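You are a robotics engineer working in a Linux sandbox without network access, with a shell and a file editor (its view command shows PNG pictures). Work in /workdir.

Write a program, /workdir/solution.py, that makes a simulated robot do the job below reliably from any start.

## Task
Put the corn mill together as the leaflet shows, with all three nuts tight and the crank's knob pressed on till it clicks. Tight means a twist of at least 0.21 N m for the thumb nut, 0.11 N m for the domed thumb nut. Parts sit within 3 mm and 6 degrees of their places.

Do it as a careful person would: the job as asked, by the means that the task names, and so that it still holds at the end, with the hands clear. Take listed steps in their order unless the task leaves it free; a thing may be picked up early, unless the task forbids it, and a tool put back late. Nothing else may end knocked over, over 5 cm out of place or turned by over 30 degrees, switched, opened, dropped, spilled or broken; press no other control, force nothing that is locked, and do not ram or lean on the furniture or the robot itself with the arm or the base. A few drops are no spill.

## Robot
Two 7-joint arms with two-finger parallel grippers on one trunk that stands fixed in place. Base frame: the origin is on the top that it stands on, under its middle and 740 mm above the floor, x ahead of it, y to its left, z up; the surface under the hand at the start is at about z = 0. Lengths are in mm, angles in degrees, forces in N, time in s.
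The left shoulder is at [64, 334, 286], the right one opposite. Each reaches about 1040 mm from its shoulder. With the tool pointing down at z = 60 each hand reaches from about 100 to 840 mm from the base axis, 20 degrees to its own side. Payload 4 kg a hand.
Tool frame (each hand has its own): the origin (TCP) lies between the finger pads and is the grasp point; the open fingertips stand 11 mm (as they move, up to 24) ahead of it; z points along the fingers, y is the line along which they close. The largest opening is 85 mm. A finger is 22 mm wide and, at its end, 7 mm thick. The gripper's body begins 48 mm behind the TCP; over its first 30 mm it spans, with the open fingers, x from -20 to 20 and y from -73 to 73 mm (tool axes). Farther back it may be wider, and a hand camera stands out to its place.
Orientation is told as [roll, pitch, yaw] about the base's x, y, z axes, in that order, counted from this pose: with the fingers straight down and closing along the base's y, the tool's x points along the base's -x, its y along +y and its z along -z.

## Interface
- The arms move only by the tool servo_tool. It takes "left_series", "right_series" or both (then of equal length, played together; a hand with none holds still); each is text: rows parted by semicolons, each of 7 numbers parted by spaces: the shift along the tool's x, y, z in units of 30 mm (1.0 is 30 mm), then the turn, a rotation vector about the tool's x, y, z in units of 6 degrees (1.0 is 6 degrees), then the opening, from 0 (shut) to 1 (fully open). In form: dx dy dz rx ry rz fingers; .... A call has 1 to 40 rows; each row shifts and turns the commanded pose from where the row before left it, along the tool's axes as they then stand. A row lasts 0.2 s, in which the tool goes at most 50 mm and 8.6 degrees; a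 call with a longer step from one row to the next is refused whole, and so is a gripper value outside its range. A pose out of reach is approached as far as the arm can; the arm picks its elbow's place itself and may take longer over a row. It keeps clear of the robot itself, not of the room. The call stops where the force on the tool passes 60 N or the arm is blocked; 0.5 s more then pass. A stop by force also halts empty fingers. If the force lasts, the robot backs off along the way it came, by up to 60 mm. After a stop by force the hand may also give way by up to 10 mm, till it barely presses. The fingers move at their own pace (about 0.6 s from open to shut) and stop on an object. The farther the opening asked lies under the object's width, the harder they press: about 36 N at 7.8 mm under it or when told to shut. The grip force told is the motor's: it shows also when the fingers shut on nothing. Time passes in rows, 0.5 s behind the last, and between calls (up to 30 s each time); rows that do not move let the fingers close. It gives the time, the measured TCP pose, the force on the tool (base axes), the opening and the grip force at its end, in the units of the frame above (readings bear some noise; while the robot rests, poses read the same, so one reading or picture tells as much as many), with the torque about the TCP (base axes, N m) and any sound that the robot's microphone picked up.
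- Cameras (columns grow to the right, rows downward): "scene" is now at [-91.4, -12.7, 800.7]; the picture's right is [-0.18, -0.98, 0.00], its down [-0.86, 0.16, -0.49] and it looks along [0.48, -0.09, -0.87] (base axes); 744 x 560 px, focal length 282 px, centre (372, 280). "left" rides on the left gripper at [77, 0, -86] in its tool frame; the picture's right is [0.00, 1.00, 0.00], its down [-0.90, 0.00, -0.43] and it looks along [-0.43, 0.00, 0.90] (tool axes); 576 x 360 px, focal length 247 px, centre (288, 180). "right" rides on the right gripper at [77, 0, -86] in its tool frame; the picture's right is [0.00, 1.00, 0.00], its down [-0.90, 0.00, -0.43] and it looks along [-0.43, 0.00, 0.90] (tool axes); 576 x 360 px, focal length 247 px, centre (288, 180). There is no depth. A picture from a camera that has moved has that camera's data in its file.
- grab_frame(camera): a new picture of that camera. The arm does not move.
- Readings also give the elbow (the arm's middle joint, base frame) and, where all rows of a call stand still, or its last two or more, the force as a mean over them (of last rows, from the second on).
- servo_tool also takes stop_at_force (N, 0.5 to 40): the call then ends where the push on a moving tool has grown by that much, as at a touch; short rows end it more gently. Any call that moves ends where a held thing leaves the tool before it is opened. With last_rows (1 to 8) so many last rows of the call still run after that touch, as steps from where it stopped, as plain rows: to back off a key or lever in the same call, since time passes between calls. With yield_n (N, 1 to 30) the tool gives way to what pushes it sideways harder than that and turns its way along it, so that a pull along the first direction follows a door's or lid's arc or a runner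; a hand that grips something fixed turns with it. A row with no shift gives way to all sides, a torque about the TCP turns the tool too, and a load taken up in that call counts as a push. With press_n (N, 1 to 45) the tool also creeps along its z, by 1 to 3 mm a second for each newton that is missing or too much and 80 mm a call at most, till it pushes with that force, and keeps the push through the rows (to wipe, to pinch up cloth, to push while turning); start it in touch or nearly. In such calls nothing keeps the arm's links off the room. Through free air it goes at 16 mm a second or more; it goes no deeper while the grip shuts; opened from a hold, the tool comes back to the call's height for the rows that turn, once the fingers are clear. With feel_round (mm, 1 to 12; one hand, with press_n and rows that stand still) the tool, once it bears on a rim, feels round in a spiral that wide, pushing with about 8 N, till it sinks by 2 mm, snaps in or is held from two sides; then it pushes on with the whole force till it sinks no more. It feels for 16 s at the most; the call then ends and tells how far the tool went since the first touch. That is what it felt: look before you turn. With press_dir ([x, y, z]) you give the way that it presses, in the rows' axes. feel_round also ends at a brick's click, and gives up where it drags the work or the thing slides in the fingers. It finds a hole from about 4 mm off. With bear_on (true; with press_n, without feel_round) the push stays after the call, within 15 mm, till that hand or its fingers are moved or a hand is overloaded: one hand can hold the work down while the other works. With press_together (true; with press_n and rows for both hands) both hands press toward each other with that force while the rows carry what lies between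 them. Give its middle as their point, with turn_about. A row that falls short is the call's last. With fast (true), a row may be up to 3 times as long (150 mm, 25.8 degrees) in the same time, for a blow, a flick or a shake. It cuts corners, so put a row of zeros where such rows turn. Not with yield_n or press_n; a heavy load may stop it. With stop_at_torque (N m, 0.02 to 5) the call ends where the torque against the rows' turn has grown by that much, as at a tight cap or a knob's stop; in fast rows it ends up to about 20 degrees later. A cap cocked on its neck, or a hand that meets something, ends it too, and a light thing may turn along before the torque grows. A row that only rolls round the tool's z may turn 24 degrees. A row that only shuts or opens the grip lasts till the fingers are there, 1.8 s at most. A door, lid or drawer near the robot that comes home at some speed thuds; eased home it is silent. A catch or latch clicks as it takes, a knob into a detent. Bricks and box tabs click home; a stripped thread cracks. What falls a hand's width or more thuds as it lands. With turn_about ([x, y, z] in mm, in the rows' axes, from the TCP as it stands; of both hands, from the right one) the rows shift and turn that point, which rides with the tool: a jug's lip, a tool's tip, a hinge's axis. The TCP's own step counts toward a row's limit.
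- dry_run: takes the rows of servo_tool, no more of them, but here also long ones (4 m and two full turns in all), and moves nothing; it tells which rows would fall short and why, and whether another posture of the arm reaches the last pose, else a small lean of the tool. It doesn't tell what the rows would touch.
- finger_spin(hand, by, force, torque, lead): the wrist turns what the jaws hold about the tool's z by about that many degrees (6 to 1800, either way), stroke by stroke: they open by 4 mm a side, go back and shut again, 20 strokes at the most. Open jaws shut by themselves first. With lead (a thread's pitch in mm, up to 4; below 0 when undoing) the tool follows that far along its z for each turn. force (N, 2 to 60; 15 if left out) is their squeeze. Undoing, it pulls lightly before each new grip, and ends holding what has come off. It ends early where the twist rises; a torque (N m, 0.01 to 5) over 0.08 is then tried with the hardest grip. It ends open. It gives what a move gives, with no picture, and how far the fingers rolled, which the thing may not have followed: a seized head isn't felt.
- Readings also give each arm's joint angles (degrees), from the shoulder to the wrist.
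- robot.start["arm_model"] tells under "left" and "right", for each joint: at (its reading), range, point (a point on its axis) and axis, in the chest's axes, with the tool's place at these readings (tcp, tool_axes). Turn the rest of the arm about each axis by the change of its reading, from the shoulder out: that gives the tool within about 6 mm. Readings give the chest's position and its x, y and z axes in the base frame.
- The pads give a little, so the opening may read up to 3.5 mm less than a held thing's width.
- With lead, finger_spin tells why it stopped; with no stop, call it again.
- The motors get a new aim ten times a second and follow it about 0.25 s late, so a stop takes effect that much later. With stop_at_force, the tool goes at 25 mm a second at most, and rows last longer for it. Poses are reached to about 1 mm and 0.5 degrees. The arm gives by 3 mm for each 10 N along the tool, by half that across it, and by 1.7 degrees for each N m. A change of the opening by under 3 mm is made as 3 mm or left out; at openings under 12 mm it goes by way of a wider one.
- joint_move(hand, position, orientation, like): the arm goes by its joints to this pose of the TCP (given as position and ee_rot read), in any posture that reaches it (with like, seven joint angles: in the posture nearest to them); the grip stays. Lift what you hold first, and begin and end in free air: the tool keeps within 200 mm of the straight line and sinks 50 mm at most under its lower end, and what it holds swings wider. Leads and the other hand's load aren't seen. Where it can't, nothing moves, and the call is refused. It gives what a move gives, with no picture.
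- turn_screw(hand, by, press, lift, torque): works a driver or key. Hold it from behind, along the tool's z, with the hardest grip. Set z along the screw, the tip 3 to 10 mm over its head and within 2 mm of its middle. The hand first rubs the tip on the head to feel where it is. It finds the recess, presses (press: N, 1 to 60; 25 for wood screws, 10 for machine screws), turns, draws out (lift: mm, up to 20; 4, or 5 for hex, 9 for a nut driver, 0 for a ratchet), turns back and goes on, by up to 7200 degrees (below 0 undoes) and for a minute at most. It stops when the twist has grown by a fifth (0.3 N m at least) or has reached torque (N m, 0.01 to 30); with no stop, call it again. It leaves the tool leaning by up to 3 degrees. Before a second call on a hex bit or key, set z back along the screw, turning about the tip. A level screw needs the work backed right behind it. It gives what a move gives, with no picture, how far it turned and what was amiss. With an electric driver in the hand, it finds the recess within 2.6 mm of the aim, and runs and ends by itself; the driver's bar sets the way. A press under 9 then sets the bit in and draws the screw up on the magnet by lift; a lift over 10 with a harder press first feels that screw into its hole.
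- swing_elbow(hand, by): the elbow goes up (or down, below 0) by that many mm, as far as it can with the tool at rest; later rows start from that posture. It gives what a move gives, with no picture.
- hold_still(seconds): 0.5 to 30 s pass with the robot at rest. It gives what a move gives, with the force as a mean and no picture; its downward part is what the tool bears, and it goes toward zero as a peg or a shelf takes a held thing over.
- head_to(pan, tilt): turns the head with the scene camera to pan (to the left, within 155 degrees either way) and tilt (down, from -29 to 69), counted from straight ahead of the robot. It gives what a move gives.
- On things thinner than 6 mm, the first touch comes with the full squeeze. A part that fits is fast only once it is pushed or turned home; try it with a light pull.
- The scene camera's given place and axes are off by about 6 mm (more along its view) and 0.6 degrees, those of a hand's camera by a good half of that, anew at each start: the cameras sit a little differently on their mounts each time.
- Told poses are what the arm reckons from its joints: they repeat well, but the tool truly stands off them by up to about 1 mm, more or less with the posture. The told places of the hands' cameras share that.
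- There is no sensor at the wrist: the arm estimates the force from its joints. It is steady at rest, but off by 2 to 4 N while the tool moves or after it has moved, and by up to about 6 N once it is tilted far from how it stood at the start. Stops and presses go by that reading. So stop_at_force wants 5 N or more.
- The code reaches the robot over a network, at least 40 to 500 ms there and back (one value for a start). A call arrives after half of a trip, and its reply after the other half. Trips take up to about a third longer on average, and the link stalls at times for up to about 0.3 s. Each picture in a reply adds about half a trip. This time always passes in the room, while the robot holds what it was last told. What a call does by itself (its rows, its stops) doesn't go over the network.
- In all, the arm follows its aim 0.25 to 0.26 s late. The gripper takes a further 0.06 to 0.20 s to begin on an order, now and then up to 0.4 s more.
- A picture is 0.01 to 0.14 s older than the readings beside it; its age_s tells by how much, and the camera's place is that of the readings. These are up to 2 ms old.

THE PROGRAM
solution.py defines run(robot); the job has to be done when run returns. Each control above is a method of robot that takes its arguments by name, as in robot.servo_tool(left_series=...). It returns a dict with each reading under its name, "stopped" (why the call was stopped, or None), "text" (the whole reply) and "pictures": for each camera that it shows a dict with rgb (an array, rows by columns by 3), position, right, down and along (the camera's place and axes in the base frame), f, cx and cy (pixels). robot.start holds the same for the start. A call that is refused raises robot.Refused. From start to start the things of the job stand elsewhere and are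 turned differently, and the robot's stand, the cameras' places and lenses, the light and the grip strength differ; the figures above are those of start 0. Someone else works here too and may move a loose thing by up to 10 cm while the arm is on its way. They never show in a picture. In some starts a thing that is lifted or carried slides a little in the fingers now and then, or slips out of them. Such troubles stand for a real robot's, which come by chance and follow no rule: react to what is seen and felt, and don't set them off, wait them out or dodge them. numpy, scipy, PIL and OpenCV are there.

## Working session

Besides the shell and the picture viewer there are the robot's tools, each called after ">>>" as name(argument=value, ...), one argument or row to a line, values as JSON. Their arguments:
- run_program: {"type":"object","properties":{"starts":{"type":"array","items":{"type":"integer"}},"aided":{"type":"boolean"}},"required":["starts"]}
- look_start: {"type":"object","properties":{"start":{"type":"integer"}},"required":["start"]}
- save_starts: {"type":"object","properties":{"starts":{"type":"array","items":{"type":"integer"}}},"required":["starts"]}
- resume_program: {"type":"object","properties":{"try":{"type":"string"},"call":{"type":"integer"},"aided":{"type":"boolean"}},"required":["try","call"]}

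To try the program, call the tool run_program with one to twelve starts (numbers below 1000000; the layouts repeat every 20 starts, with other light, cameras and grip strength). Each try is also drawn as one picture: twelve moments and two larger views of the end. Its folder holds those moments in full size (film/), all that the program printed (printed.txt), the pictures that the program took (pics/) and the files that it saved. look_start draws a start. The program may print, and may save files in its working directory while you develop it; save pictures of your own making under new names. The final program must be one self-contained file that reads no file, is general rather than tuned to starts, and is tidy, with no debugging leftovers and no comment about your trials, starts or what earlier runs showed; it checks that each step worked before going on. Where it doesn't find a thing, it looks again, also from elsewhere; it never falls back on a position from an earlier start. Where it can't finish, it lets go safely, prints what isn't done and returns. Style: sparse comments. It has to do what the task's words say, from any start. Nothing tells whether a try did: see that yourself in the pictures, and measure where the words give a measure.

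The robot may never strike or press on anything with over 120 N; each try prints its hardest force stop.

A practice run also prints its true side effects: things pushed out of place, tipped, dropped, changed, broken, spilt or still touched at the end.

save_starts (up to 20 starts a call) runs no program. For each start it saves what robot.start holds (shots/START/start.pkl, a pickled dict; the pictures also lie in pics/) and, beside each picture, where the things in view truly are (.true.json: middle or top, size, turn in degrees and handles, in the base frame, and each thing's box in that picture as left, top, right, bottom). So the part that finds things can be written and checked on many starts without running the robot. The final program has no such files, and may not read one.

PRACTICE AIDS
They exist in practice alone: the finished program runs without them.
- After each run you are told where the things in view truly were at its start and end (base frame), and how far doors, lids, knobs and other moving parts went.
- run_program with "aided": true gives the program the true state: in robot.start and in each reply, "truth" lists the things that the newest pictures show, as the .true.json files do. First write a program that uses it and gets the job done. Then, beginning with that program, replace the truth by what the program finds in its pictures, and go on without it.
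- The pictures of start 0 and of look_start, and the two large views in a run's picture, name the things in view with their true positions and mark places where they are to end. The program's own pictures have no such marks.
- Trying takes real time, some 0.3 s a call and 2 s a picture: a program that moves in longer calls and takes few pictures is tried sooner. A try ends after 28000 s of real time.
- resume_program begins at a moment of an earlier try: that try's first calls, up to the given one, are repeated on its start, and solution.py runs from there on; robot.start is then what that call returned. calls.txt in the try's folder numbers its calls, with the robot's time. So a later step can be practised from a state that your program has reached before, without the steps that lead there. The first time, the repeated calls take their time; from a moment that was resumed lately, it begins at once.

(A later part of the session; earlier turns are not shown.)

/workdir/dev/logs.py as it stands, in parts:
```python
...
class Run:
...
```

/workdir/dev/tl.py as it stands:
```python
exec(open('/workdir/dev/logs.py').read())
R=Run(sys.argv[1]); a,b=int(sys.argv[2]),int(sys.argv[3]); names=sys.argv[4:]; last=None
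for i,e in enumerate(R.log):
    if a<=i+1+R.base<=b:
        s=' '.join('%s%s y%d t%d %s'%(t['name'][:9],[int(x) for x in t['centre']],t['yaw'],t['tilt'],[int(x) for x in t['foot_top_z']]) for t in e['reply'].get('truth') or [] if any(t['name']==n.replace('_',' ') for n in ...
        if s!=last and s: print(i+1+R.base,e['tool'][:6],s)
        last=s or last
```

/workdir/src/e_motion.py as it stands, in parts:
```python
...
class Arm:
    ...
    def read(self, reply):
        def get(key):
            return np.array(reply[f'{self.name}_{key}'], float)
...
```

>>> run_program(
  starts=[0,1,2,3,6,7],
  aided=true,
)

```text
start 0: the program ran to its end; ended at 1803 s after 604 calls; force stops 0; side effects: none; picture: runs/014_start0/film.png
truly, at the start (base frame, mm): corn mill case middle [357.0, -110.0, 88.0], turned 163.0 degrees; meal drawer middle [201.0, 141.0, 22.0], turned 153.0 degrees; ring burr middle [569.0, 269.0, 13.0], turned -39.0 degrees; spindle middle [287.0, 338.0, 84.0], turned -64.0 degrees; cone burr middle [351.0, 259.0, 16.0], turned -48.0 degrees; hopper middle [422.0, 103.0, 29.0], turned -154.0 degrees; bridge middle [425.0, -459.0, 6.0], turned -6.0 degrees; brass bush middle [207.0, -322.0, 12.0], turned 102.0 degrees; crank middle [320.0, -362.0, 16.0], turned 149.0 degrees; sleeve middle [449.0, 219.0, 38.0], turned -91.0 degrees; sleeve middle [407.0, 334.0, 38.0], turned -100.0 degrees; thumb nut middle [154.0, -329.0, 8.0], turned 38.0 degrees; thumb nut middle [258.0, -463.0, 8.0], turned -56.0 degrees; crank knob middle [253.0, -253.0, 15.0], turned -2.0 degrees; leaflet middle [620.0, -20.0, 133.0], turned -87.0 degrees
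truly, at the end (base frame, mm): corn mill case middle [357.0, -110.0, 88.0], turned 163.0 degrees; meal drawer middle [363.0, -90.0, 34.0], turned 163.0 degrees; ring burr middle [358.0, -110.0, 87.0], turned -176.0 degrees; cone burr middle [357.0, -111.0, 100.0], turned 42.0 degrees; hopper middle [358.0, -110.0, 121.0], turned -23.0 degrees; bridge middle [357.0, -110.0, 156.0], turned -17.0 degrees; setting ring middle [356.0, -110.0, 183.0], turned -93.0 degrees; crank middle [318.0, -97.0, 204.0], turned 162.0 degrees; sleeve middle [273.0, -85.0, 112.0], turned 158.0 degrees; thumb nut middle [273.0, -85.0, 170.0], turned -127.0 degrees; thumb nut middle [441.0, -136.0, 170.0], turned -25.0 degrees; domed thumb nut middle [356.0, -110.0, 213.0], turned -78.0 degrees; crank knob middle [278.0, -84.0, 221.0], turned 47.0 degrees; spindle holder middle [287.0, 338.0, 14.0], turned -64.0 degrees
bridge: the bridge is not where it was
domed nut: the domed nut slipped out of the fingers
domed nut: the domed nut does not get tight

start 1: the program ran to its end; ended at 1392 s after 486 calls; force stops 0; side effects: none; picture: runs/014_start1/film.png
truly, at the start (base frame, mm): corn mill case middle [333.0, -94.0, 88.0], turned 20.0 degrees; meal drawer middle [241.0, 116.0, 22.0], turned -92.0 degrees; ring burr middle [285.0, 437.0, 13.0], turned 148.0 degrees; spindle middle [256.0, 287.0, 84.0], turned -106.0 degrees; cone burr middle [568.0, 242.0, 16.0], turned 53.0 degrees; hopper middle [401.0, 97.0, 29.0], turned -75.0 degrees; bridge middle [504.0, -390.0, 6.0], turned -3.0 degrees; brass bush middle [304.0, -358.0, 12.0], turned -53.0 degrees; setting ring middle [378.0, -481.0, 8.0], turned 179.0 degrees; crank middle [469.0, -568.0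, 16.0], turned -2.0 degrees; sleeve middle [501.0, 187.0, 38.0], turned -78.0 degrees; sleeve middle [314.0, 216.0, 38.0], turned -60.0 degrees; thumb nut middle [144.0, -121.0, 8.0], turned 124.0 degrees; thumb nut middle [170.0, 17.0, 8.0], turned 130.0 degrees; crank knob middle [168.0, -274.0, 15.0], turned 134.0 degrees; leaflet middle [579.0, -85.0, 133.0], turned -90.0 degrees
truly, at the end (base frame, mm): corn mill case middle [333.0, -94.0, 88.0], turned 20.0 degrees; meal drawer middle [340.0, -114.0, 34.0], turned 20.0 degrees; ring burr middle [333.0, -94.0, 87.0], turned -12.0 degrees; spindle middle [334.0, -94.0, 137.0], turned -72.0 degrees; cone burr middle [333.0, -94.0, 100.0], turned -5.0 degrees; hopper middle [334.0, -94.0, 121.0], turned -87.0 degrees; bridge middle [333.0, -94.0, 156.0], turned 20.0 degrees; brass bush middle [334.0, -93.0, 162.0], turned 12.0 degrees; setting ring middle [334.0, -93.0, 183.0], turned -98.0 degrees; crank middle [373.0, -81.0, 204.0], turned 17.0 degrees; sleeve middle [251.0, -125.0, 112.0], turned -148.0 degrees; sleeve middle [416.0, -64.0, 112.0], turned -84.0 degrees; thumb nut middle [416.0, -64.0, 170.0], turned 71.0 degrees; thumb nut middle [251.0, -124.0, 170.0], turned 92.0 degrees; domed thumb nut middle [334.0, -93.0, 213.0], turned 150.0 degrees; crank knob middle [412.0, -69.0, 220.0], turned -114.0 degrees

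start 2: the program ran to its end; ended at 653 s after 323 calls; force stops 0; side effects: none; picture: runs/014_start2/film.png
truly, at the start (base frame, mm): corn mill case middle [390.0, 111.0, 88.0], turned -88.0 degrees; meal drawer middle [139.0, 195.0, 22.0], turned 173.0 degrees; ring burr middle [170.0, 399.0, 13.0], turned -47.0 degrees; spindle middle [258.0, 468.0, 84.0], turned -75.0 degrees; cone burr middle [584.0, 448.0, 16.0], turned 105.0 degrees; hopper middle [351.0, 338.0, 29.0], turned -67.0 degrees; bridge middle [421.0, -235.0, 6.0], turned -70.0 degrees; brass bush middle [119.0, 78.0, 12.0], turned 124.0 degrees; setting ring middle [376.0, -60.0, 8.0], turned -16.0 degrees; crank middle [295.0, -181.0, 16.0], turned 49.0 degrees; sleeve middle [465.0, 427.0, 38.0], turned -76.0 degrees; sleeve middle [407.0, 519.0, 38.0], turned -90.0 degrees; thumb nut middle [183.0, -326.0, 8.0], turned -9.0 degrees; thumb nut middle [244.0, 66.0, 8.0], turned -9.0 degrees; domed thumb nut middle [151.0, -384.0, 10.0], turned -11.0 degrees; crank knob middle [80.0, -247.0, 15.0], turned -95.0 degrees
truly, at the end (base frame, mm): corn mill case middle [390.0, 110.0, 88.0], turned -88.0 degrees; meal drawer middle [369.0, 110.0, 34.0], turned -88.0 degrees; ring burr middle [390.0, 110.0, 87.0], turned -131.0 degrees; spindle middle [390.0, 110.0, 137.0], turned -88.0 degrees; hopper middle [390.0, 109.0, 121.0], turned -81.0 degrees; bridge middle [390.0, 110.0, 156.0], turned -88.0 degrees; brass bush middle [390.0, 110.0, 162.0], turned -160.0 degrees; setting ring middle [376.0, -60.0, 8.0], turned -16.0 degrees; crank middle [295.0, -181.0, 16.0], turned 49.0 degrees; thumb nut middle [183.0, -326.0, 8.0], turned -9.0 degrees; thumb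 nut middle [210.0, -55.0, 8.0], turned -53.0 degrees; domed thumb nut middle [151.0, -384.0, 10.0], turned -11.0 degrees; crank knob middle [80.0, -247.0, 15.0], turned -95.0 degrees
thumb nut: the left arm refuses: it found no way there; nothing moved
thumb nut: the left arm refuses: it found no way there; nothing moved
thumb nut: the left arm refuses: it found no way there; nothing moved
thumb nut: the left arm refuses: it found no way there; nothing moved
thumb nut: the left arm refuses: it found no way there; nothing moved
thumb nut: the left arm refuses: it found no way there; nothing moved
"solution.py", line 1963, in do
    raise Trouble(f'the {step.model.name} could not be fitted')
<run_path>.Trouble: the thumb nut could not be fitted

start 3: the program ran to its end; ended at 2299 s after 781 calls; force stops 0; side effects: none; picture: runs/014_start3/film.png
truly, at the start (base frame, mm): corn mill case middle [428.0, 1.0, 88.0], turned -93.0 degrees; meal drawer middle [122.0, 99.0, 22.0], turned 158.0 degrees; ring burr middle [234.0, 433.0, 13.0], turned -7.0 degrees; spindle middle [455.0, 462.0, 84.0], turned -89.0 degrees; cone burr middle [376.0, 511.0, 16.0], turned 4.0 degrees; hopper middle [393.0, 234.0, 29.0], turned -109.0 degrees; bridge middle [545.0, -250.0, 6.0], turned 14.0 degrees; brass bush middle [255.0, -53.0, 12.0], turned -124.0 degrees; setting ring middle [359.0, -303.0, 8.0], turned -18.0 degrees; crank middle [373.0, -189.0, 16.0], turned 33.0 degrees; sleeve middle [517.0, 369.0, 38.0], turned -87.0 degrees; sleeve middle [402.0, 403.0, 38.0], turned -56.0 degrees; thumb nut middle [464.0, -142.0, 8.0], turned 90.0 degrees; thumb nut middle [321.0, 117.0, 8.0], turned 82.0 degrees; domed thumb nut middle [518.0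, -384.0, 10.0], turned 172.0 degrees; crank knob middle [280.0, -192.0, 15.0], turned 21.0 degrees
truly, at the end (base frame, mm): corn mill case middle [428.0, 1.0, 88.0], turned -93.0 degrees; meal drawer middle [407.0, 2.0, 34.0], turned -93.0 degrees; ring burr middle [428.0, 0.0, 87.0], turned 21.0 degrees; cone burr middle [428.0, 0.0, 100.0], turned -47.0 degrees; hopper middle [428.0, 1.0, 121.0], turned 66.0 degrees; bridge middle [428.0, 0.0, 156.0], turned 87.0 degrees; setting ring middle [428.0, -1.0, 183.0], turned -33.0 degrees; crank middle [413.0, -38.0, 204.0], turned -111.0 degrees; sleeve middle [423.0, -87.0, 112.0], turned 136.0 degrees; sleeve middle [432.0, 88.0, 112.0], turned -178.0 degrees; thumb nut middle [432.0, 89.0, 170.0], turned -40.0 degrees; domed thumb nut middle [427.0, -1.0, 213.0], turned 150.0 degrees; crank knob middle [398.0, -77.0, 221.0], turned 70.0 degrees; spindle holder middle [455.0, 462.0, 14.0], turned -89.0 degrees; leaflet middle [623.0, 95.0, 133.0], turned -91.0 degrees
knob: the knob slipped out of the fingers
knob: the knob is not to be found
knob: the knob is not to be found
knob: the knob is not to be found
knob: the knob is not where it was
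knob: the knob is not to be found
File "solution.py", line 1963, in do
    raise Trouble(f'the {step.model.name} could not be fitted')
<run_path>.Trouble: the knob could not be fitted

start 6: the program ran to its end; ended at 2191 s after 766 calls; force stops 0; side effects: none; picture: runs/014_start6/film.png
truly, at the start (base frame, mm): corn mill case middle [416.0, 72.0, 88.0], turned -91.0 degrees; meal drawer middle [173.0, 36.0, 22.0], turned -83.0 degrees; ring burr middle [294.0, 280.0, 13.0], turned -169.0 degrees; spindle middle [313.0, 383.0, 84.0], turned -125.0 degrees; hopper middle [412.0, 256.0, 29.0], turned -87.0 degrees; bridge middle [607.0, -313.0, 6.0], turned -90.0 degrees; brass bush middle [302.0, -22.0, 12.0], turned 73.0 degrees; setting ring middle [373.0, -135.0, 8.0], turned -166.0 degrees; crank middle [177.0, -223.0, 16.0], turned 112.0 degrees; sleeve middle [504.0, 402.0, 38.0], turned -87.0 degrees; sleeve middle [521.0, 356.0, 38.0], turned -81.0 degrees; thumb nut middle [437.0, -163.0, 8.0], turned -114.0 degrees; thumb nut middle [506.0, -314.0, 8.0], turned 133.0 degrees; domed thumb nut middle [157.0, -108.0, 10.0], turned 92.0 degrees; crank knob middle [335.0, -281.0, 15.0], turned 77.0 degrees; leaflet middle [634.0, 63.0, 133.0], turned -90.0 degrees
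truly, at the end (base frame, mm): corn mill case middle [416.0, 72.0, 88.0], turned -91.0 degrees; meal drawer middle [395.0, 73.0, 34.0], turned -91.0 degrees; ring burr middle [416.0, 72.0, 87.0], turned 67.0 degrees; cone burr middle [416.0, 72.0, 100.0], turned -46.0 degrees; hopper middle [415.0, 72.0, 121.0], turned -74.0 degrees; bridge middle [416.0, 72.0, 156.0], turned -91.0 degrees; setting ring middle [416.0, 71.0, 183.0], turned -178.0 degrees; crank middle [412.0, 31.0, 204.0], turned -96.0 degrees; sleeve middle [419.0, 160.0, 112.0], turned -118.0 degrees; sleeve middle [414.0, -16.0, 112.0], turned -67.0 degrees; thumb nut middle [418.0, 160.0, 170.0], turned -97.0 degrees; thumb nut middle [414.0, -16.0, 170.0], turned -104.0 degrees; domed thumb nut middle [417.0, 71.0, 213.0], turned -110.0 degrees; crank knob middle [408.0, -10.0, 220.0], turned -165.0 degrees; ketchup dip middle [195.0, 920.0, 16.0], turned -90.0 degrees; mustard dip middle [295.0, 920.0, 16.0], turned -90.0 degrees
ring burr: the ring burr is not where it was
domed nut: the domed nut slipped out of the fingers
knob: the knob slipped out of the fingers
knob: the knob is not where it was
knob: the knob is not to be found
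knob: the knob is not to be found
knob: the knob is not to be found
knob: the knob is not to be found
File "solution.py", line 1963, in do
    raise Trouble(f'the {step.model.name} could not be fitted')
<run_path>.Trouble: the knob could not be fitted

start 7: the program ran to its end; ended at 1752 s after 555 calls; force stops 0; side effects: none; picture: runs/014_start7/film.png
truly, at the start (base frame, mm): corn mill case middle [336.0, -59.0, 88.0], turned -44.0 degrees; meal drawer middle [-33.0, -201.0, 22.0], turned -9.0 degrees; spindle middle [8.0, 160.0, 84.0], turned -73.0 degrees; cone burr middle [-62.0, 263.0, 16.0], turned -156.0 degrees; hopper middle [144.0, 17.0, 29.0], turned -40.0 degrees; bridge middle [662.0, -175.0, 6.0], turned 19.0 degrees; brass bush middle [417.0, -272.0, 12.0], turned -115.0 degrees; setting ring middle [395.0, -507.0, 8.0], turned -22.0 degrees; crank middle [168.0, -148.0, 16.0], turned 95.0 degrees; sleeve middle [185.0, 170.0, 38.0], turned -36.0 degrees; sleeve middle [113.0, 252.0, 38.0], turned -10.0 degrees; thumb nut middle [226.0, -367.0, 8.0], turned -131.0 degrees; thumb nut middle [348.0, -330.0, 8.0], turned 173.0 degrees; domed thumb nut middle [500.0, -360.0, 10.0], turned -81.0 degrees; crank knob middle [609.0, -415.0, 15.0], turned -113.0 degrees; leaflet middle [469.0, 66.0, 133.0], turned -45.0 degrees
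truly, at the end (base frame, mm): corn mill case middle [336.0, -59.0, 88.0], turned -44.0 degrees; meal drawer middle [322.0, -75.0, 34.0], turned -44.0 degrees; ring burr middle [336.0, -60.0, 87.0], turned -54.0 degrees; spindle middle [336.0, -59.0, 137.0], turned -162.0 degrees; cone burr middle [336.0, -59.0, 100.0], turned -13.0 degrees; hopper middle [337.0, -60.0, 121.0], turned -110.0 degrees; bridge middle [336.0, -59.0, 156.0], turned -44.0 degrees; brass bush middle [337.0, -58.0, 162.0], turned 37.0 degrees; setting ring middle [337.0, -59.0, 183.0], turned -137.0 degrees; crank middle [349.0, -97.0, 204.0], turned -73.0 degrees; sleeve middle [273.0, 3.0, 112.0], turned -50.0 degrees; sleeve middle [400.0, -121.0, 112.0], turned -9.0 degrees; thumb nut middle [399.0, -121.0, 170.0], turned -94.0 degrees; thumb nut middle [273.0, 2.0, 170.0], turned -41.0 degrees; domed thumb nut middle [337.0, -59.0, 213.0], turned -1.0 degrees; crank knob middle [386.0, -109.0, 190.0], turned 156.0 degrees
setting ring: the setting ring slipped out of the fingers
domed nut: the left arm refuses: the controller broke the call off; the robot may have moved
```

```bash
cd /workdir; ls runs/014_start0; cut -c1-230 runs/014_start1/notes.txt | grep -v "found\|glance\|rivals" | sed -n '1,400p' | awk '/=== step 9/{f=1} f' 
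```

```text
calls.pkl
calls.txt
film
film.png
log.pkl
notes.txt
pics
printed.txt
solution.py
[286 559s] === step 9
[286 559s] reach for thumb nut left 0 1.54
[290 565s] confirm thumb nut 0.61 1.0 [-0.18 -1.16  0.  ] -0.0
[292 567s] confirm thumb nut 0.75 1.0 [-0.35  0.09  0.  ] -0.0
[295 572s] gripped 29.6 29.2 42.4 [-0.9  0.4  0.5]
[296 572s] in hand 0.61 [-0.31  0.08  0.17] -0.3 0.63 [-1.37  0.1   1.56] -1.08
[301 580s] in hand 0.57 [-0.49  0.06  0.71] 1.46 0.67 [-1.38 -0.    2.09] 2.19
[301 580s] confirm case 0.67 0.35 [0.75 0.83 0.  ] -0.0
[303 582s] in hand 0.53 [ 0.28 -0.08  0.15] -0.19 0.54 [-2.67 -0.15  3.05] -3.63
[303 582s] confirm case 0.61 0.36 [-0.16 -0.12  0.  ] -0.07
[305 586s] sink None [-0.35 -0.17 -1.31] [ 0.9 -0.5  2.3]
[306 588s] press [-0.35 -0.17 -1.41] [0.1 0.9 6.9]
[307 649s]    >> finger_spin fingers rolled: 890.0 | strokes: 6
[307 649s] spin [ 0.49 -1.54 -3.59] [-0.8  1.2 -0.4] [-0.13 -0.13 -0.1 ]
[308 649s] confirm case 0.64 0.55 [ 0.39 -1.54  0.  ] -0.06
[308 649s] height thumb nut 2.95 0.65
[309 721s]    >> finger_spin fingers rolled: 900.0 | strokes: 6
[309 721s] spin [-0.11  1.03  0.91] [-0.3  2.1  0.8] [-0.35 -0.01 -0.08]
[310 721s] confirm case 0.61 0.56 [-0.06  0.12  0.  ] -0.01
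[310 721s] height thumb nut -0.09 0.6
[311 770s]    >> finger_spin fingers rolled: 373.0 | strokes: 5 | stopped: the twist at the wrist rose to the torque asked for
[311 770s] spin [0.31 0.32 1.91] [0.2 1.7 0.7] [-0.21  0.14 -0.12]
[312 770s] confirm case 0.63 0.19 [0.43 1.09 0.  ] 0.03
[312 770s] height thumb nut -0.93 0.62
[315 773s] confirm case 0.68 0.28 [-0.24  0.67  0.  ] -0.01
[315 773s] height thumb nut -2.42 0.54
[316 775s] === step 10
[316 775s] reach for thumb nut left 0 4.06
[320 785s] confirm thumb nut 0.65 1.0 [-0.22 -1.02  0.  ] -0.0
[322 787s] confirm thumb nut 0.79 1.0 [0.11 0.01 0.  ] 0.0
[325 791s] gripped 29.6 29.2 40.8 [-1.2  0.6  2.1]
[326 791s] in hand 0.76 [-0.09 -0.06 -0.09] 0.18 0.77 [ 0.06 -0.06 -0.24] 0.35
[331 800s] in hand 0.65 [-0.39 -0.09  0.45] 0.92 0.68 [-0.77 -0.11  1.29] 1.75
[331 800s] confirm case 0.73 0.18 [-0.46 -1.04  0.  ] 0.04
[333 802s] in hand 0.58 [ 0.34 -0.04  0.22] 0.25 0.57 [-2.16 -0.07  2.7 ] -2.98
[333 802s] confirm case 0.75 0.12 [-0.04 -0.3   0.  ] -0.01
[335 805s] sink None [-0.86 -0.33 -0.86] [-3.3  2.   4.1]
[336 807s] press [-0.86 -0.33 -0.86] [-3.6  2.9  6.8]
[337 872s]    >> finger_spin fingers rolled: 980.0 | strokes: 6
[337 872s] spin [-0.42 -0.98 -2.99] [-0.3  1.7  0.1] [-0.29 -0.06 -0.13]
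[338 872s] confirm case 0.63 0.48 [-0.24 -1.16  0.  ] 0.02
[338 872s] height thumb nut 2.87 0.66
[339 945s]    >> finger_spin fingers rolled: 900.0 | strokes: 6
[339 945s] spin [-0.81  0.57  1.11] [-1.4  0.7  1.7] [ 0.02 -0.15 -0.08]
[340 945s] confirm case 0.63 0.47 [-0.44 -0.17  0.  ] 0.03
[340 945s] height thumb nut -0.42 0.55
[341 984s]    >> finger_spin fingers rolled: 295.0 | strokes: 4 | stopped: the twist at the wrist rose to the torque asked for
[341 984s] spin [-1.59  0.29  2.01] [-0.9  1.3  0.4] [-0.09 -0.18 -0.11]
[342 984s] confirm case 0.61 0.42 [1.55 0.94 0.  ] 0.0
[342 984s] height thumb nut -0.48 0.5
[345 987s] confirm case 0.6 0.43 [ 0.07 -0.18  0.  ] 0.01
[345 987s] height thumb nut 0.26 0.59
[346 988s] === step 11
[346 988s] reach for setting ring right 0 3.23
[349 996s] confirm setting ring 0.82 1.0 [-0.42 -1.09  0.  ] 0.0
[351 998s] confirm setting ring 0.73 1.0 [0.25 0.24 0.  ] -0.0
[354 1003s] gripped 34.0 33.3 42.0 [ 1.  -0.5  2.3]
[355 1003s] in hand 0.67 [-0.31  0.02  0.3 ] 0.01 0.71 [-0.77  0.    0.82] -0.29
[360 1013s] in hand 0.72 [-0.21 -0.05  0.19] -0.29 0.64 [ 0.18 -0.06 -0.09] 2.59
[360 1013s] confirm case 0.71 0.56 [-0.42  0.25  0.  ] 0.12
[362 1015s] in hand 0.71 [-0.03  0.01  0.05] -0.16 0.65 [ 0.32 -0.02 -0.21] 3.05
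[362 1015s] confirm case 0.71 0.54 [-0.09  0.09  0.  ] -0.02
[364 1020s] sink stopped in row 16 (right hand): the force on the tool changed by as mu [-0.28  0.2  -0.24] [0.1 0.3 2.9]
[365 1022s] press [-0.18  0.3  -0.34] [-0.6 -0.5  7.2]
[365 1022s] let go setting ring [-0.07  0.29 -0.34] [-0.6 -0.5  7.2]
[369 1026s] confirm case 0.73 0.57 [-0.13 -0.15  0.  ] -0.01
[369 1026s] height setting ring -0.75 0.83
[370 1028s] === step 12
[370 1028s] reach for crank right 0 1.45
[373 1033s] confirm crank 0.64 1.0 [-0.16 -1.79  0.  ] 0.52
[375 1035s] confirm crank 0.6 1.0 [-0.3   0.01  0.  ] 0.07
[378 1040s] gripped 14.1 13.8 42.1 [ 1.1 -0.1  1.8]
[379 1040s] in hand 0.68 [ 0.41 -0.09 -0.75] -0.53 0.68 [ 0.54 -0.07 -0.86] -0.24
[384 1050s] in hand 0.72 [-0.28 -0.01  0.25] -0.14 0.72 [-0.37 -0.01  0.35] -0.22
[384 1050s] confirm case 0.73 0.33 [-0.35 -0.31  0.  ] -0.02
[386 1052s] in hand 0.72 [-0.07 -0.05  0.03] -0.1 0.71 [-0.08 -0.05  0.04] -0.11
[386 1052s] confirm case 0.77 0.34 [0.27 0.25 0.  ] -0.04
[388 1056s] sink None [-0.06  0.12  0.39] [ 0.4 -0.8  6.1]
[389 1058s] press [0.04 0.22 0.39] [ 0.5 -0.7  6.5]
[389 1058s] let go crank [0.03 0.21 0.49] [ 0.5 -0.7  6.5]
[393 1062s] confirm case 0.73 0.35 [-0.01  0.22  0.  ] 0.06
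[393 1062s] height crank 0.96 0.48
[394 1064s] === step 13
[394 1064s] stop left 28.08 [-0.68 -0.18 -0.71] [ 0.68  0.18 -0.71]
[394 1064s] set aside domed nut [ 332.57 -411.18    0.  ]
[394 1064s] reach for domed nut right 15 9.8
[397 1072s] confirm domed nut 0.56 1.0 [-1.13 -0.54  0.  ] -0.0
[399 1074s] confirm domed nut 0.7 1.0 [0.05 0.43 0.  ] -0.0
[402 1079s] gripped 24.9 24.9 41.2 [1.  0.4 1.5]
[403 1079s] in hand 0.7 [ 0.1  -0.04  0.04] 0.08 0.63 [ 4.27  0.02 -3.95] 11.46
[407 1084s] in hand 0.8 [ 0.01  0.01 -0.  ] -0.15 0.8 [-1.48  0.01  0.5 ] -8.95
[409 1090s] let go domed nut [0.   0.   0.02] [ 0.3 -1.   2.6]
[412 1094s] reach for domed nut right 0 9.42
[415 1099s] confirm domed nut 0.85 1.0 [ 0.4  -0.44  0.  ] 0.0
[417 1101s] confirm domed nut 0.75 1.0 [ 0.06 -0.27  0.  ] 0.0
[420 1105s] gripped 24.9 24.9 42.0 [ 0.4 -0.5  2.2]
[421 1105s] in hand 0.67 [ 0.43  0.08 -0.11] -0.04 0.68 [ 1.21  0.06 -0.7 ] 2.49
[426 1117s] confirm case 0.66 0.13 [3.15 1.56 0.  ] -0.79
[426 1117s] crank -0.96 0.38
[431 1131s] in hand 0.73 [ 0.31 -0.04 -0.17] -0.06 0.77 [ 1.12 -0.09 -3.87] -18.1
[431 1131s] confirm case 0.82 0.25 [-0.34 -0.25  0.  ] 0.03
[433 1133s] in hand 0.75 [ 0.2  -0.08 -0.19] -0.08 0.81 [-0.14 -0.08 -0.91] -8.5
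[433 1133s] confirm case 0.82 0.24 [0.01 0.   0.  ] -0.02
[435 1136s] sink None [0.83 0.12 0.98] [-0.4 -1.4  6.2]
[436 1138s] press [0.83 0.42 0.98] [-0.5 -1.5  9.1]
[437 1198s]    >> finger_spin fingers rolled: 820.0 | strokes: 6
[437 1198s] spin [-0.21  1.29 -7.3 ] [-1.2 -1.   0.1] [ 0.1  -0.26 -0.09]
[438 1198s] confirm case 0.82 0.23 [-0.17  0.01  0.  ] -0.03
[438 1198s] height domed nut 7.49 0.73
[439 1270s]    >> finger_spin fingers rolled: 890.0 | strokes: 6
[439 1270s] spin [ 0.55  1.03 -5.4 ] [-0.3 -0.8  1.2] [ 0.18 -0.11 -0.19]
[440 1270s] confirm case 0.85 0.25 [0.19 0.36 0.  ] -0.06
[440 1270s] height domed nut 4.61 0.45
[441 1323s]    >> finger_spin fingers rolled: 457.0 | strokes: 5 | stopped: the twist at the wrist rose to the torque asked for
[441 1323s] spin [-0.4   0.41 -3.8 ] [-0.3 -0.1  1.2] [ 0.1  0.  -0.2]
[442 1323s] confirm case 0.85 0.11 [ 0.4 -0.4  0. ] 0.03
[442 1323s] height domed nut 2.79 0.58
[445 1327s] confirm case 0.73 0.22 [ 0.23 -0.53  0.  ] 0.01
[445 1327s] height domed nut 3.86 0.41
[449 1335s] === step 14
[449 1335s] reach for knob right -30 8.57
[452 1340s] confirm knob 0.68 1.0 [-0.76 -2.98  0.  ] 0.23
[454 1342s] confirm knob 0.53 1.0 [0.85 2.39 0.  ] -0.5
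[457 1347s] gripped 31.2 31.8 41.5 [ 1.8 -1.6  1.6]
[458 1347s] in hand 0.79 [-0.5  -0.16  0.32] -0.05 0.69 [ 2.52 -0.19  3.17] 7.72
[464 1362s] in hand 0.72 [0.13 0.01 0.55] 0.04 0.82 [0.74 0.05 1.9 ] 2.2
[464 1362s] confirm case 0.87 0.12 [0.09 0.37 0.  ] 0.01
[464 1362s] crank 14.8 0.09
[464 1362s] crank -34.31 0.12
[466 1366s] in hand 0.83 [-0.36  0.02  0.35] -0.05 0.77 [-0.85  0.04  1.  ] -0.18
[466 1366s] confirm case 0.88 0.12 [0.2  0.58 0.  ] 0.01
[466 1366s] crank -20.46 0.21
[466 1366s] crank -22.14 0.24
[468 1373s] knob on [0.52 0.12 3.5 ] [-0.7 -2.   2.8]
[469 1375s] press knob 10 [1.42 0.22 1.9 ] [ 0.6 -1.3  9.7]
[470 1377s] press knob 18 [ 2.92  0.32 -1.1 ] [ 0.8 -1.6 17.5]
[471 1380s] press knob 26 [ 4.52  0.02 -5.4 ] [ 1.8  0.4 22. ]
[472 1382s]    >> servo_tool heard: snap
[472 1382s] press knob 34 [  6.32   0.72 -19.4 ] [ 2.9 -0.3 26.8]
[472 1382s] let go knob [  7.63  -1.34 -19.2 ] [ 2.9 -0.3 26.8]
[477 1388s] === end
```

View /workdir/runs/014_start1/film.png

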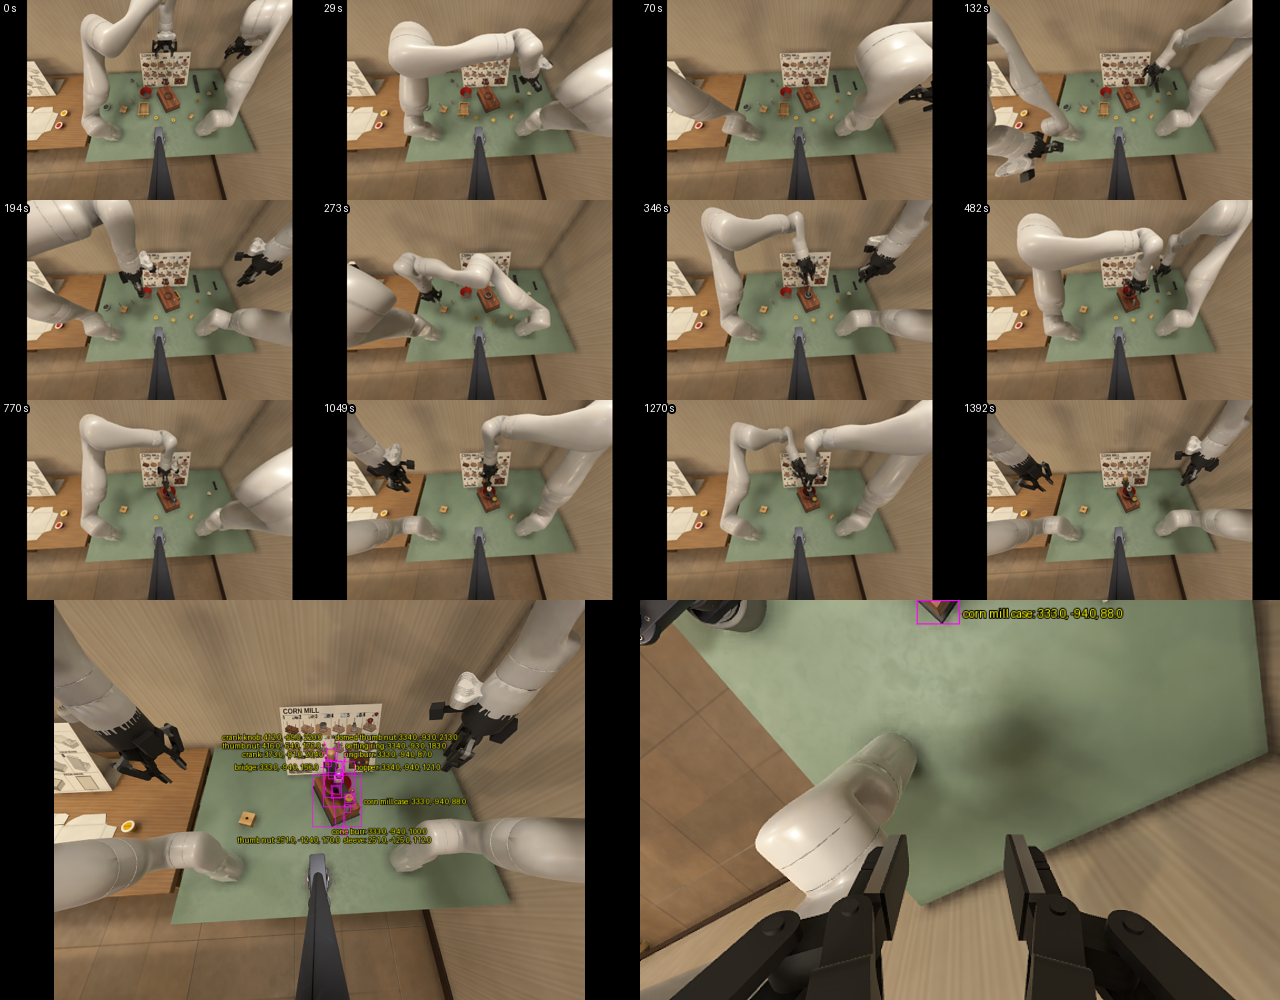

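```bash
cd /workdir && export OMP_NUM_THREADS=1 OPENBLAS_NUM_THREADS=1; python dev/tl.py 014_start1 385 490 crank domed_thumb_nut crank_knob spindle | cut -c1-220; python - <<'EOF'
exec(open('/workdir/dev/logs.py').read())
R=Run('014_start1')
e=[e for e in R.log if e['reply'].get('truth')][-1]
for t in e['reply']['truth'][:20]:
    if t['name'] in('crank','crank knob','domed thumb nut'): print(t)
print(R.log[471]['reply']['text'])
EOF
```

```text
385 servo_ spindle[333, -94, 137] y-71 t0 [61, 213] crank[371, -80, 233] y20 t0 [216, 249] domed thu[176, -533, 10] y173 t0 [0, 19] crank kno[168, -274, 15] y134 t83 [-4, 34]
387 servo_ spindle[333, -94, 137] y-71 t0 [61, 213] crank[371, -80, 233] y20 t1 [216, 249] domed thu[176, -533, 10] y173 t0 [0, 19] crank kno[168, -274, 15] y134 t83 [-4, 34]
388 servo_ spindle[333, -94, 137] y-71 t0 [61, 213] crank[371, -80, 206] y20 t1 [190, 223] domed thu[176, -533, 10] y173 t0 [0, 19] crank kno[168, -274, 15] y134 t83 [-4, 34]
389 servo_ spindle[333, -94, 137] y-71 t0 [61, 213] crank[371, -80, 206] y20 t0 [190, 223] domed thu[176, -533, 10] y173 t0 [0, 19] crank kno[168, -274, 15] y134 t83 [-4, 34]
390 servo_ spindle[334, -94, 137] y-70 t0 [61, 213] crank[372, -80, 203] y20 t7 [181, 225] domed thu[176, -533, 10] y173 t0 [0, 19] crank kno[168, -274, 15] y134 t83 [-4, 34]
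404 servo_ spindle[334, -94, 137] y-70 t0 [61, 213] crank[372, -80, 203] y20 t7 [181, 225] domed thu[176, -534, 40] y173 t0 [30, 49] crank kno[168, -274, 15] y134 t83 [-4, 34]
405 servo_ spindle[334, -94, 137] y-70 t0 [61, 213] crank[372, -80, 203] y20 t7 [181, 225] domed thu[176, -534, 104] y173 t0 [94, 114] crank kno[168, -274, 15] y134 t83 [-4, 34]
406 joint_ spindle[334, -94, 137] y-70 t0 [61, 213] crank[372, -80, 203] y20 t7 [181, 225] domed thu[334, -412, 105] y-141 t0 [95, 114] crank kno[168, -274, 15] y134 t83 [-4, 34]
407 grab_f spindle[334, -94, 137] y-70 t0 [61, 213] crank[372, -80, 203] y20 t7 [181, 225] domed thu[333, -411, 104] y-141 t0 [95, 114] crank kno[168, -274, 15] y134 t83 [-4, 34]
408 servo_ spindle[334, -94, 137] y-70 t0 [61, 213] crank[372, -80, 203] y20 t7 [181, 225] domed thu[333, -411, 21] y-141 t0 [12, 31] crank kno[168, -274, 15] y134 t83 [-4, 34]
409 servo_ spindle[334, -94, 137] y-70 t0 [61, 213] crank[372, -80, 203] y20 t7 [181, 225] domed thu[333, -412, 10] y-142 t0 [0, 19] crank kno[168, -274, 15] y134 t83 [-4, 34]
420 servo_ spindle[334, -94, 137] y-70 t0 [61, 213] crank[372, -80, 203] y20 t7 [181, 225] domed thu[334, -411, 10] y-142 t0 [0, 19] crank kno[168, -274, 15] y134 t83 [-4, 34]
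422 servo_ spindle[334, -94, 137] y-70 t0 [61, 213] crank[372, -80, 203] y20 t7 [181, 225] domed thu[334, -412, 40] y-142 t0 [31, 50] crank kno[168, -274, 15] y134 t83 [-4, 34]
423 servo_ spindle[334, -94, 137] y-70 t0 [61, 213] crank[372, -80, 203] y20 t7 [181, 225] domed thu[334, -411, 105] y-142 t0 [96, 115] crank kno[168, -274, 15] y134 t83 [-4, 34]
424 joint_ spindle[334, -94, 137] y-70 t0 [61, 213] crank[372, -80, 203] y20 t7 [181, 225] domed thu[334, -411, 105] y-142 t0 [95, 114] crank kno[168, -274, 15] y134 t83 [-4, 34]
430 joint_ spindle[334, -94, 137] y-70 t0 [61, 213] crank[372, -80, 203] y20 t7 [181, 225] domed thu[334, -94, 253] y149 t0 [243, 262] crank kno[168, -274, 15] y134 t83 [-4, 34]
432 servo_ spindle[334, -94, 137] y-70 t0 [61, 213] crank[372, -80, 203] y20 t7 [181, 225] domed thu[334, -94, 226] y149 t0 [217, 236] crank kno[168, -274, 15] y134 t83 [-4, 34]
435 servo_ spindle[334, -94, 137] y-70 t0 [61, 213] crank[372, -80, 203] y20 t7 [181, 225] domed thu[334, -94, 219] y149 t0 [209, 228] crank kno[168, -274, 15] y134 t83 [-4, 34]
436 servo_ spindle[334, -94, 137] y-70 t0 [61, 213] crank[372, -80, 203] y20 t7 [180, 225] domed thu[334, -94, 219] y149 t0 [209, 228] crank kno[168, -274, 15] y134 t83 [-4, 34]
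437 finger spindle[334, -94, 137] y-73 t0 [61, 213] crank[372, -81, 203] y17 t7 [181, 225] domed thu[334, -93, 217] y51 t0 [207, 226] crank kno[168, -274, 15] y134 t83 [-4, 34]
438 grab_f spindle[334, -94, 137] y-73 t0 [61, 213] crank[372, -81, 203] y17 t7 [181, 225] domed thu[334, -93, 216] y51 t0 [207, 226] crank kno[168, -274, 15] y134 t83 [-4, 34]
439 finger spindle[333, -94, 137] y-73 t0 [61, 213] crank[371, -81, 204] y17 t6 [183, 224] domed thu[333, -93, 214] y-116 t0 [204, 224] crank kno[168, -274, 15] y134 t83 [-4, 34]
441 finger spindle[334, -93, 137] y-77 t0 [61, 213] crank[372, -81, 205] y18 t2 [187, 223] domed thu[334, -93, 213] y145 t0 [203, 222] crank kno[168, -274, 15] y134 t83 [-4, 34]
444 servo_ spindle[334, -93, 137] y-77 t0 [61, 213] crank[372, -81, 205] y18 t3 [186, 223] domed thu[334, -93, 213] y145 t0 [203, 222] crank kno[168, -274, 15] y134 t83 [-4, 34]
446 servo_ spindle[334, -93, 137] y-77 t0 [61, 213] crank[372, -81, 205] y17 t3 [186, 223] domed thu[334, -93, 213] y145 t0 [203, 222] crank kno[168, -274, 15] y134 t83 [-4, 34]
457 servo_ spindle[334, -93, 137] y-77 t0 [61, 213] crank[372, -81, 205] y17 t3 [186, 223] domed thu[334, -93, 213] y145 t0 [203, 222] crank kno[168, -274, 15] y144 t83 [-4, 34]
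459 servo_ spindle[334, -93, 137] y-77 t0 [61, 213] crank[372, -81, 205] y17 t3 [186, 223] domed thu[334, -93, 213] y145 t0 [203, 222] crank kno[168, -274, 46] y144 t83 [27, 65]
460 servo_ spindle[334, -93, 137] y-77 t0 [61, 213] crank[372, -81, 205] y17 t3 [186, 223] domed thu[334, -93, 213] y145 t0 [203, 222] crank kno[168, -273, 111] y141 t83 [92, 130]
461 joint_ spindle[334, -93, 137] y-77 t0 [61, 213] crank[372, -81, 205] y17 t3 [186, 223] domed thu[334, -93, 213] y145 t0 [203, 222] crank kno[168, -273, 110] y142 t83 [91, 129]
462 joint_ spindle[334, -93, 137] y-77 t0 [61, 213] crank[372, -81, 205] y17 t3 [186, 223] domed thu[334, -93, 213] y145 t0 [203, 222] crank kno[302, -456, 371] y150 t30 [342, 399]
463 joint_ spindle[334, -93, 137] y-77 t0 [61, 213] crank[372, -81, 205] y17 t3 [186, 223] domed thu[334, -93, 213] y145 t0 [203, 222] crank kno[410, -68, 276] y-114 t5 [252, 299]
465 servo_ spindle[334, -93, 137] y-77 t0 [61, 213] crank[372, -81, 205] y17 t3 [186, 223] domed thu[334, -93, 213] y145 t0 [203, 222] crank kno[410, -69, 250] y-114 t5 [226, 274]
466 grab_f spindle[334, -93, 137] y-77 t0 [61, 213] crank[372, -81, 205] y17 t3 [186, 223] domed thu[334, -93, 213] y145 t0 [203, 222] crank kno[410, -69, 250] y-114 t5 [226, 273]
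467 servo_ spindle[334, -93, 137] y-77 t0 [61, 213] crank[372, -81, 205] y17 t3 [186, 223] domed thu[334, -93, 213] y145 t0 [203, 222] crank kno[410, -69, 250] y-114 t5 [226, 274]
468 servo_ spindle[334, -93, 137] y-76 t1 [61, 213] crank[372, -81, 204] y17 t4 [184, 224] domed thu[334, -93, 213] y146 t1 [203, 223] crank kno[410, -68, 229] y-114 t5 [205, 253]
469 servo_ spindle[334, -93, 137] y-75 t1 [61, 213] crank[373, -81, 203] y17 t6 [182, 224] domed thu[334, -93, 213] y147 t1 [204, 223] crank kno[411, -68, 227] y-114 t5 [203, 251]
470 servo_ spindle[334, -93, 138] y-74 t1 [62, 214] crank[373, -81, 202] y16 t7 [180, 225] domed thu[334, -93, 214] y147 t1 [204, 224] crank kno[413, -68, 225] y-114 t5 [201, 249]
471 servo_ spindle[334, -93, 138] y-74 t1 [62, 214] crank[374, -81, 202] y17 t8 [178, 225] domed thu[335, -93, 214] y148 t1 [204, 224] crank kno[414, -68, 221] y-114 t5 [198, 245]
472 servo_ spindle[334, -93, 138] y-72 t1 [62, 214] crank[374, -80, 201] y18 t9 [177, 225] domed thu[335, -93, 214] y150 t1 [205, 224] crank kno[415, -67, 213] y-113 t9 [188, 239]
473 servo_ spindle[334, -94, 137] y-72 t1 [61, 213] crank[373, -81, 204] y17 t4 [185, 223] domed thu[334, -93, 213] y150 t1 [203, 223] crank kno[412, -69, 220] y-114 t4 [196, 244]
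{'name': 'crank', 'centre': [373.0, -81.0, 204.0], 'size': [103.0, 23.0, 32.0], 'yaw': 17.0, 'tilt': 4, 'foot_top_z': [185.0, 223.0]}
{'name': 'domed thumb nut', 'centre': [334.0, -93.0, 213.0], 'size': [25.0, 25.0, 19.0], 'yaw': 150.0, 'tilt': 1, 'foot_top_z': [203.0, 223.0]}
{'name': 'crank knob', 'centre': [412.0, -69.0, 220.0], 'size': [32.0, 32.0, 45.0], 'yaw': -114.0, 'tilt': 4, 'foot_top_z': [196.0, 244.0]}
time: 1381.7
left_position: [209.7, 329.1, 432.0]
left_ee_rot: [0.1, -0.2, -122.9]
left_contact_force: [0.3, 0.4, 0.1]
left_mean force: [0.18, 0.39, 0.26]
left_wrist_torque: [-0.07, 0.05, -0.02]
left_finger_gap: 38.0
left_finger_force: 0.1
left_joint angles: [0.4, -22.0, 0.5, 100.0, -0.1, 102.1, -57.1]
left_elbow: [-97.9, 336.0, 676.0]
right_position: [412.1, -74.2, 229.9]
right_ee_rot: [1.5, 31.3, -115.1]
right_contact_force: [2.9, -0.3, 26.8]
right_mean force: [2.51, -0.89, 26.44]
right_wrist_torque: [0.09, 0.02, 0.04]
right_finger_gap: 30.8
right_finger_force: 42.3
right_joint angles: [15.9, 8.9, -7.0, 122.6, -39.6, 29.4, 73.6]
right_elbow: [123.1, -317.9, 702.0]
right joints allow a turn about the tool's z of: [260.0, -210.0]
chest position: [-0.2, -0.1, 285.9]
chest axes: [[1.0, 0.0, 0.0003], [0.0, 1.0, -0.0001], [-0.0003, 0.0001, 1.0]]
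head pan, tilt: [-3.4, 61.8]
heard: snap
```

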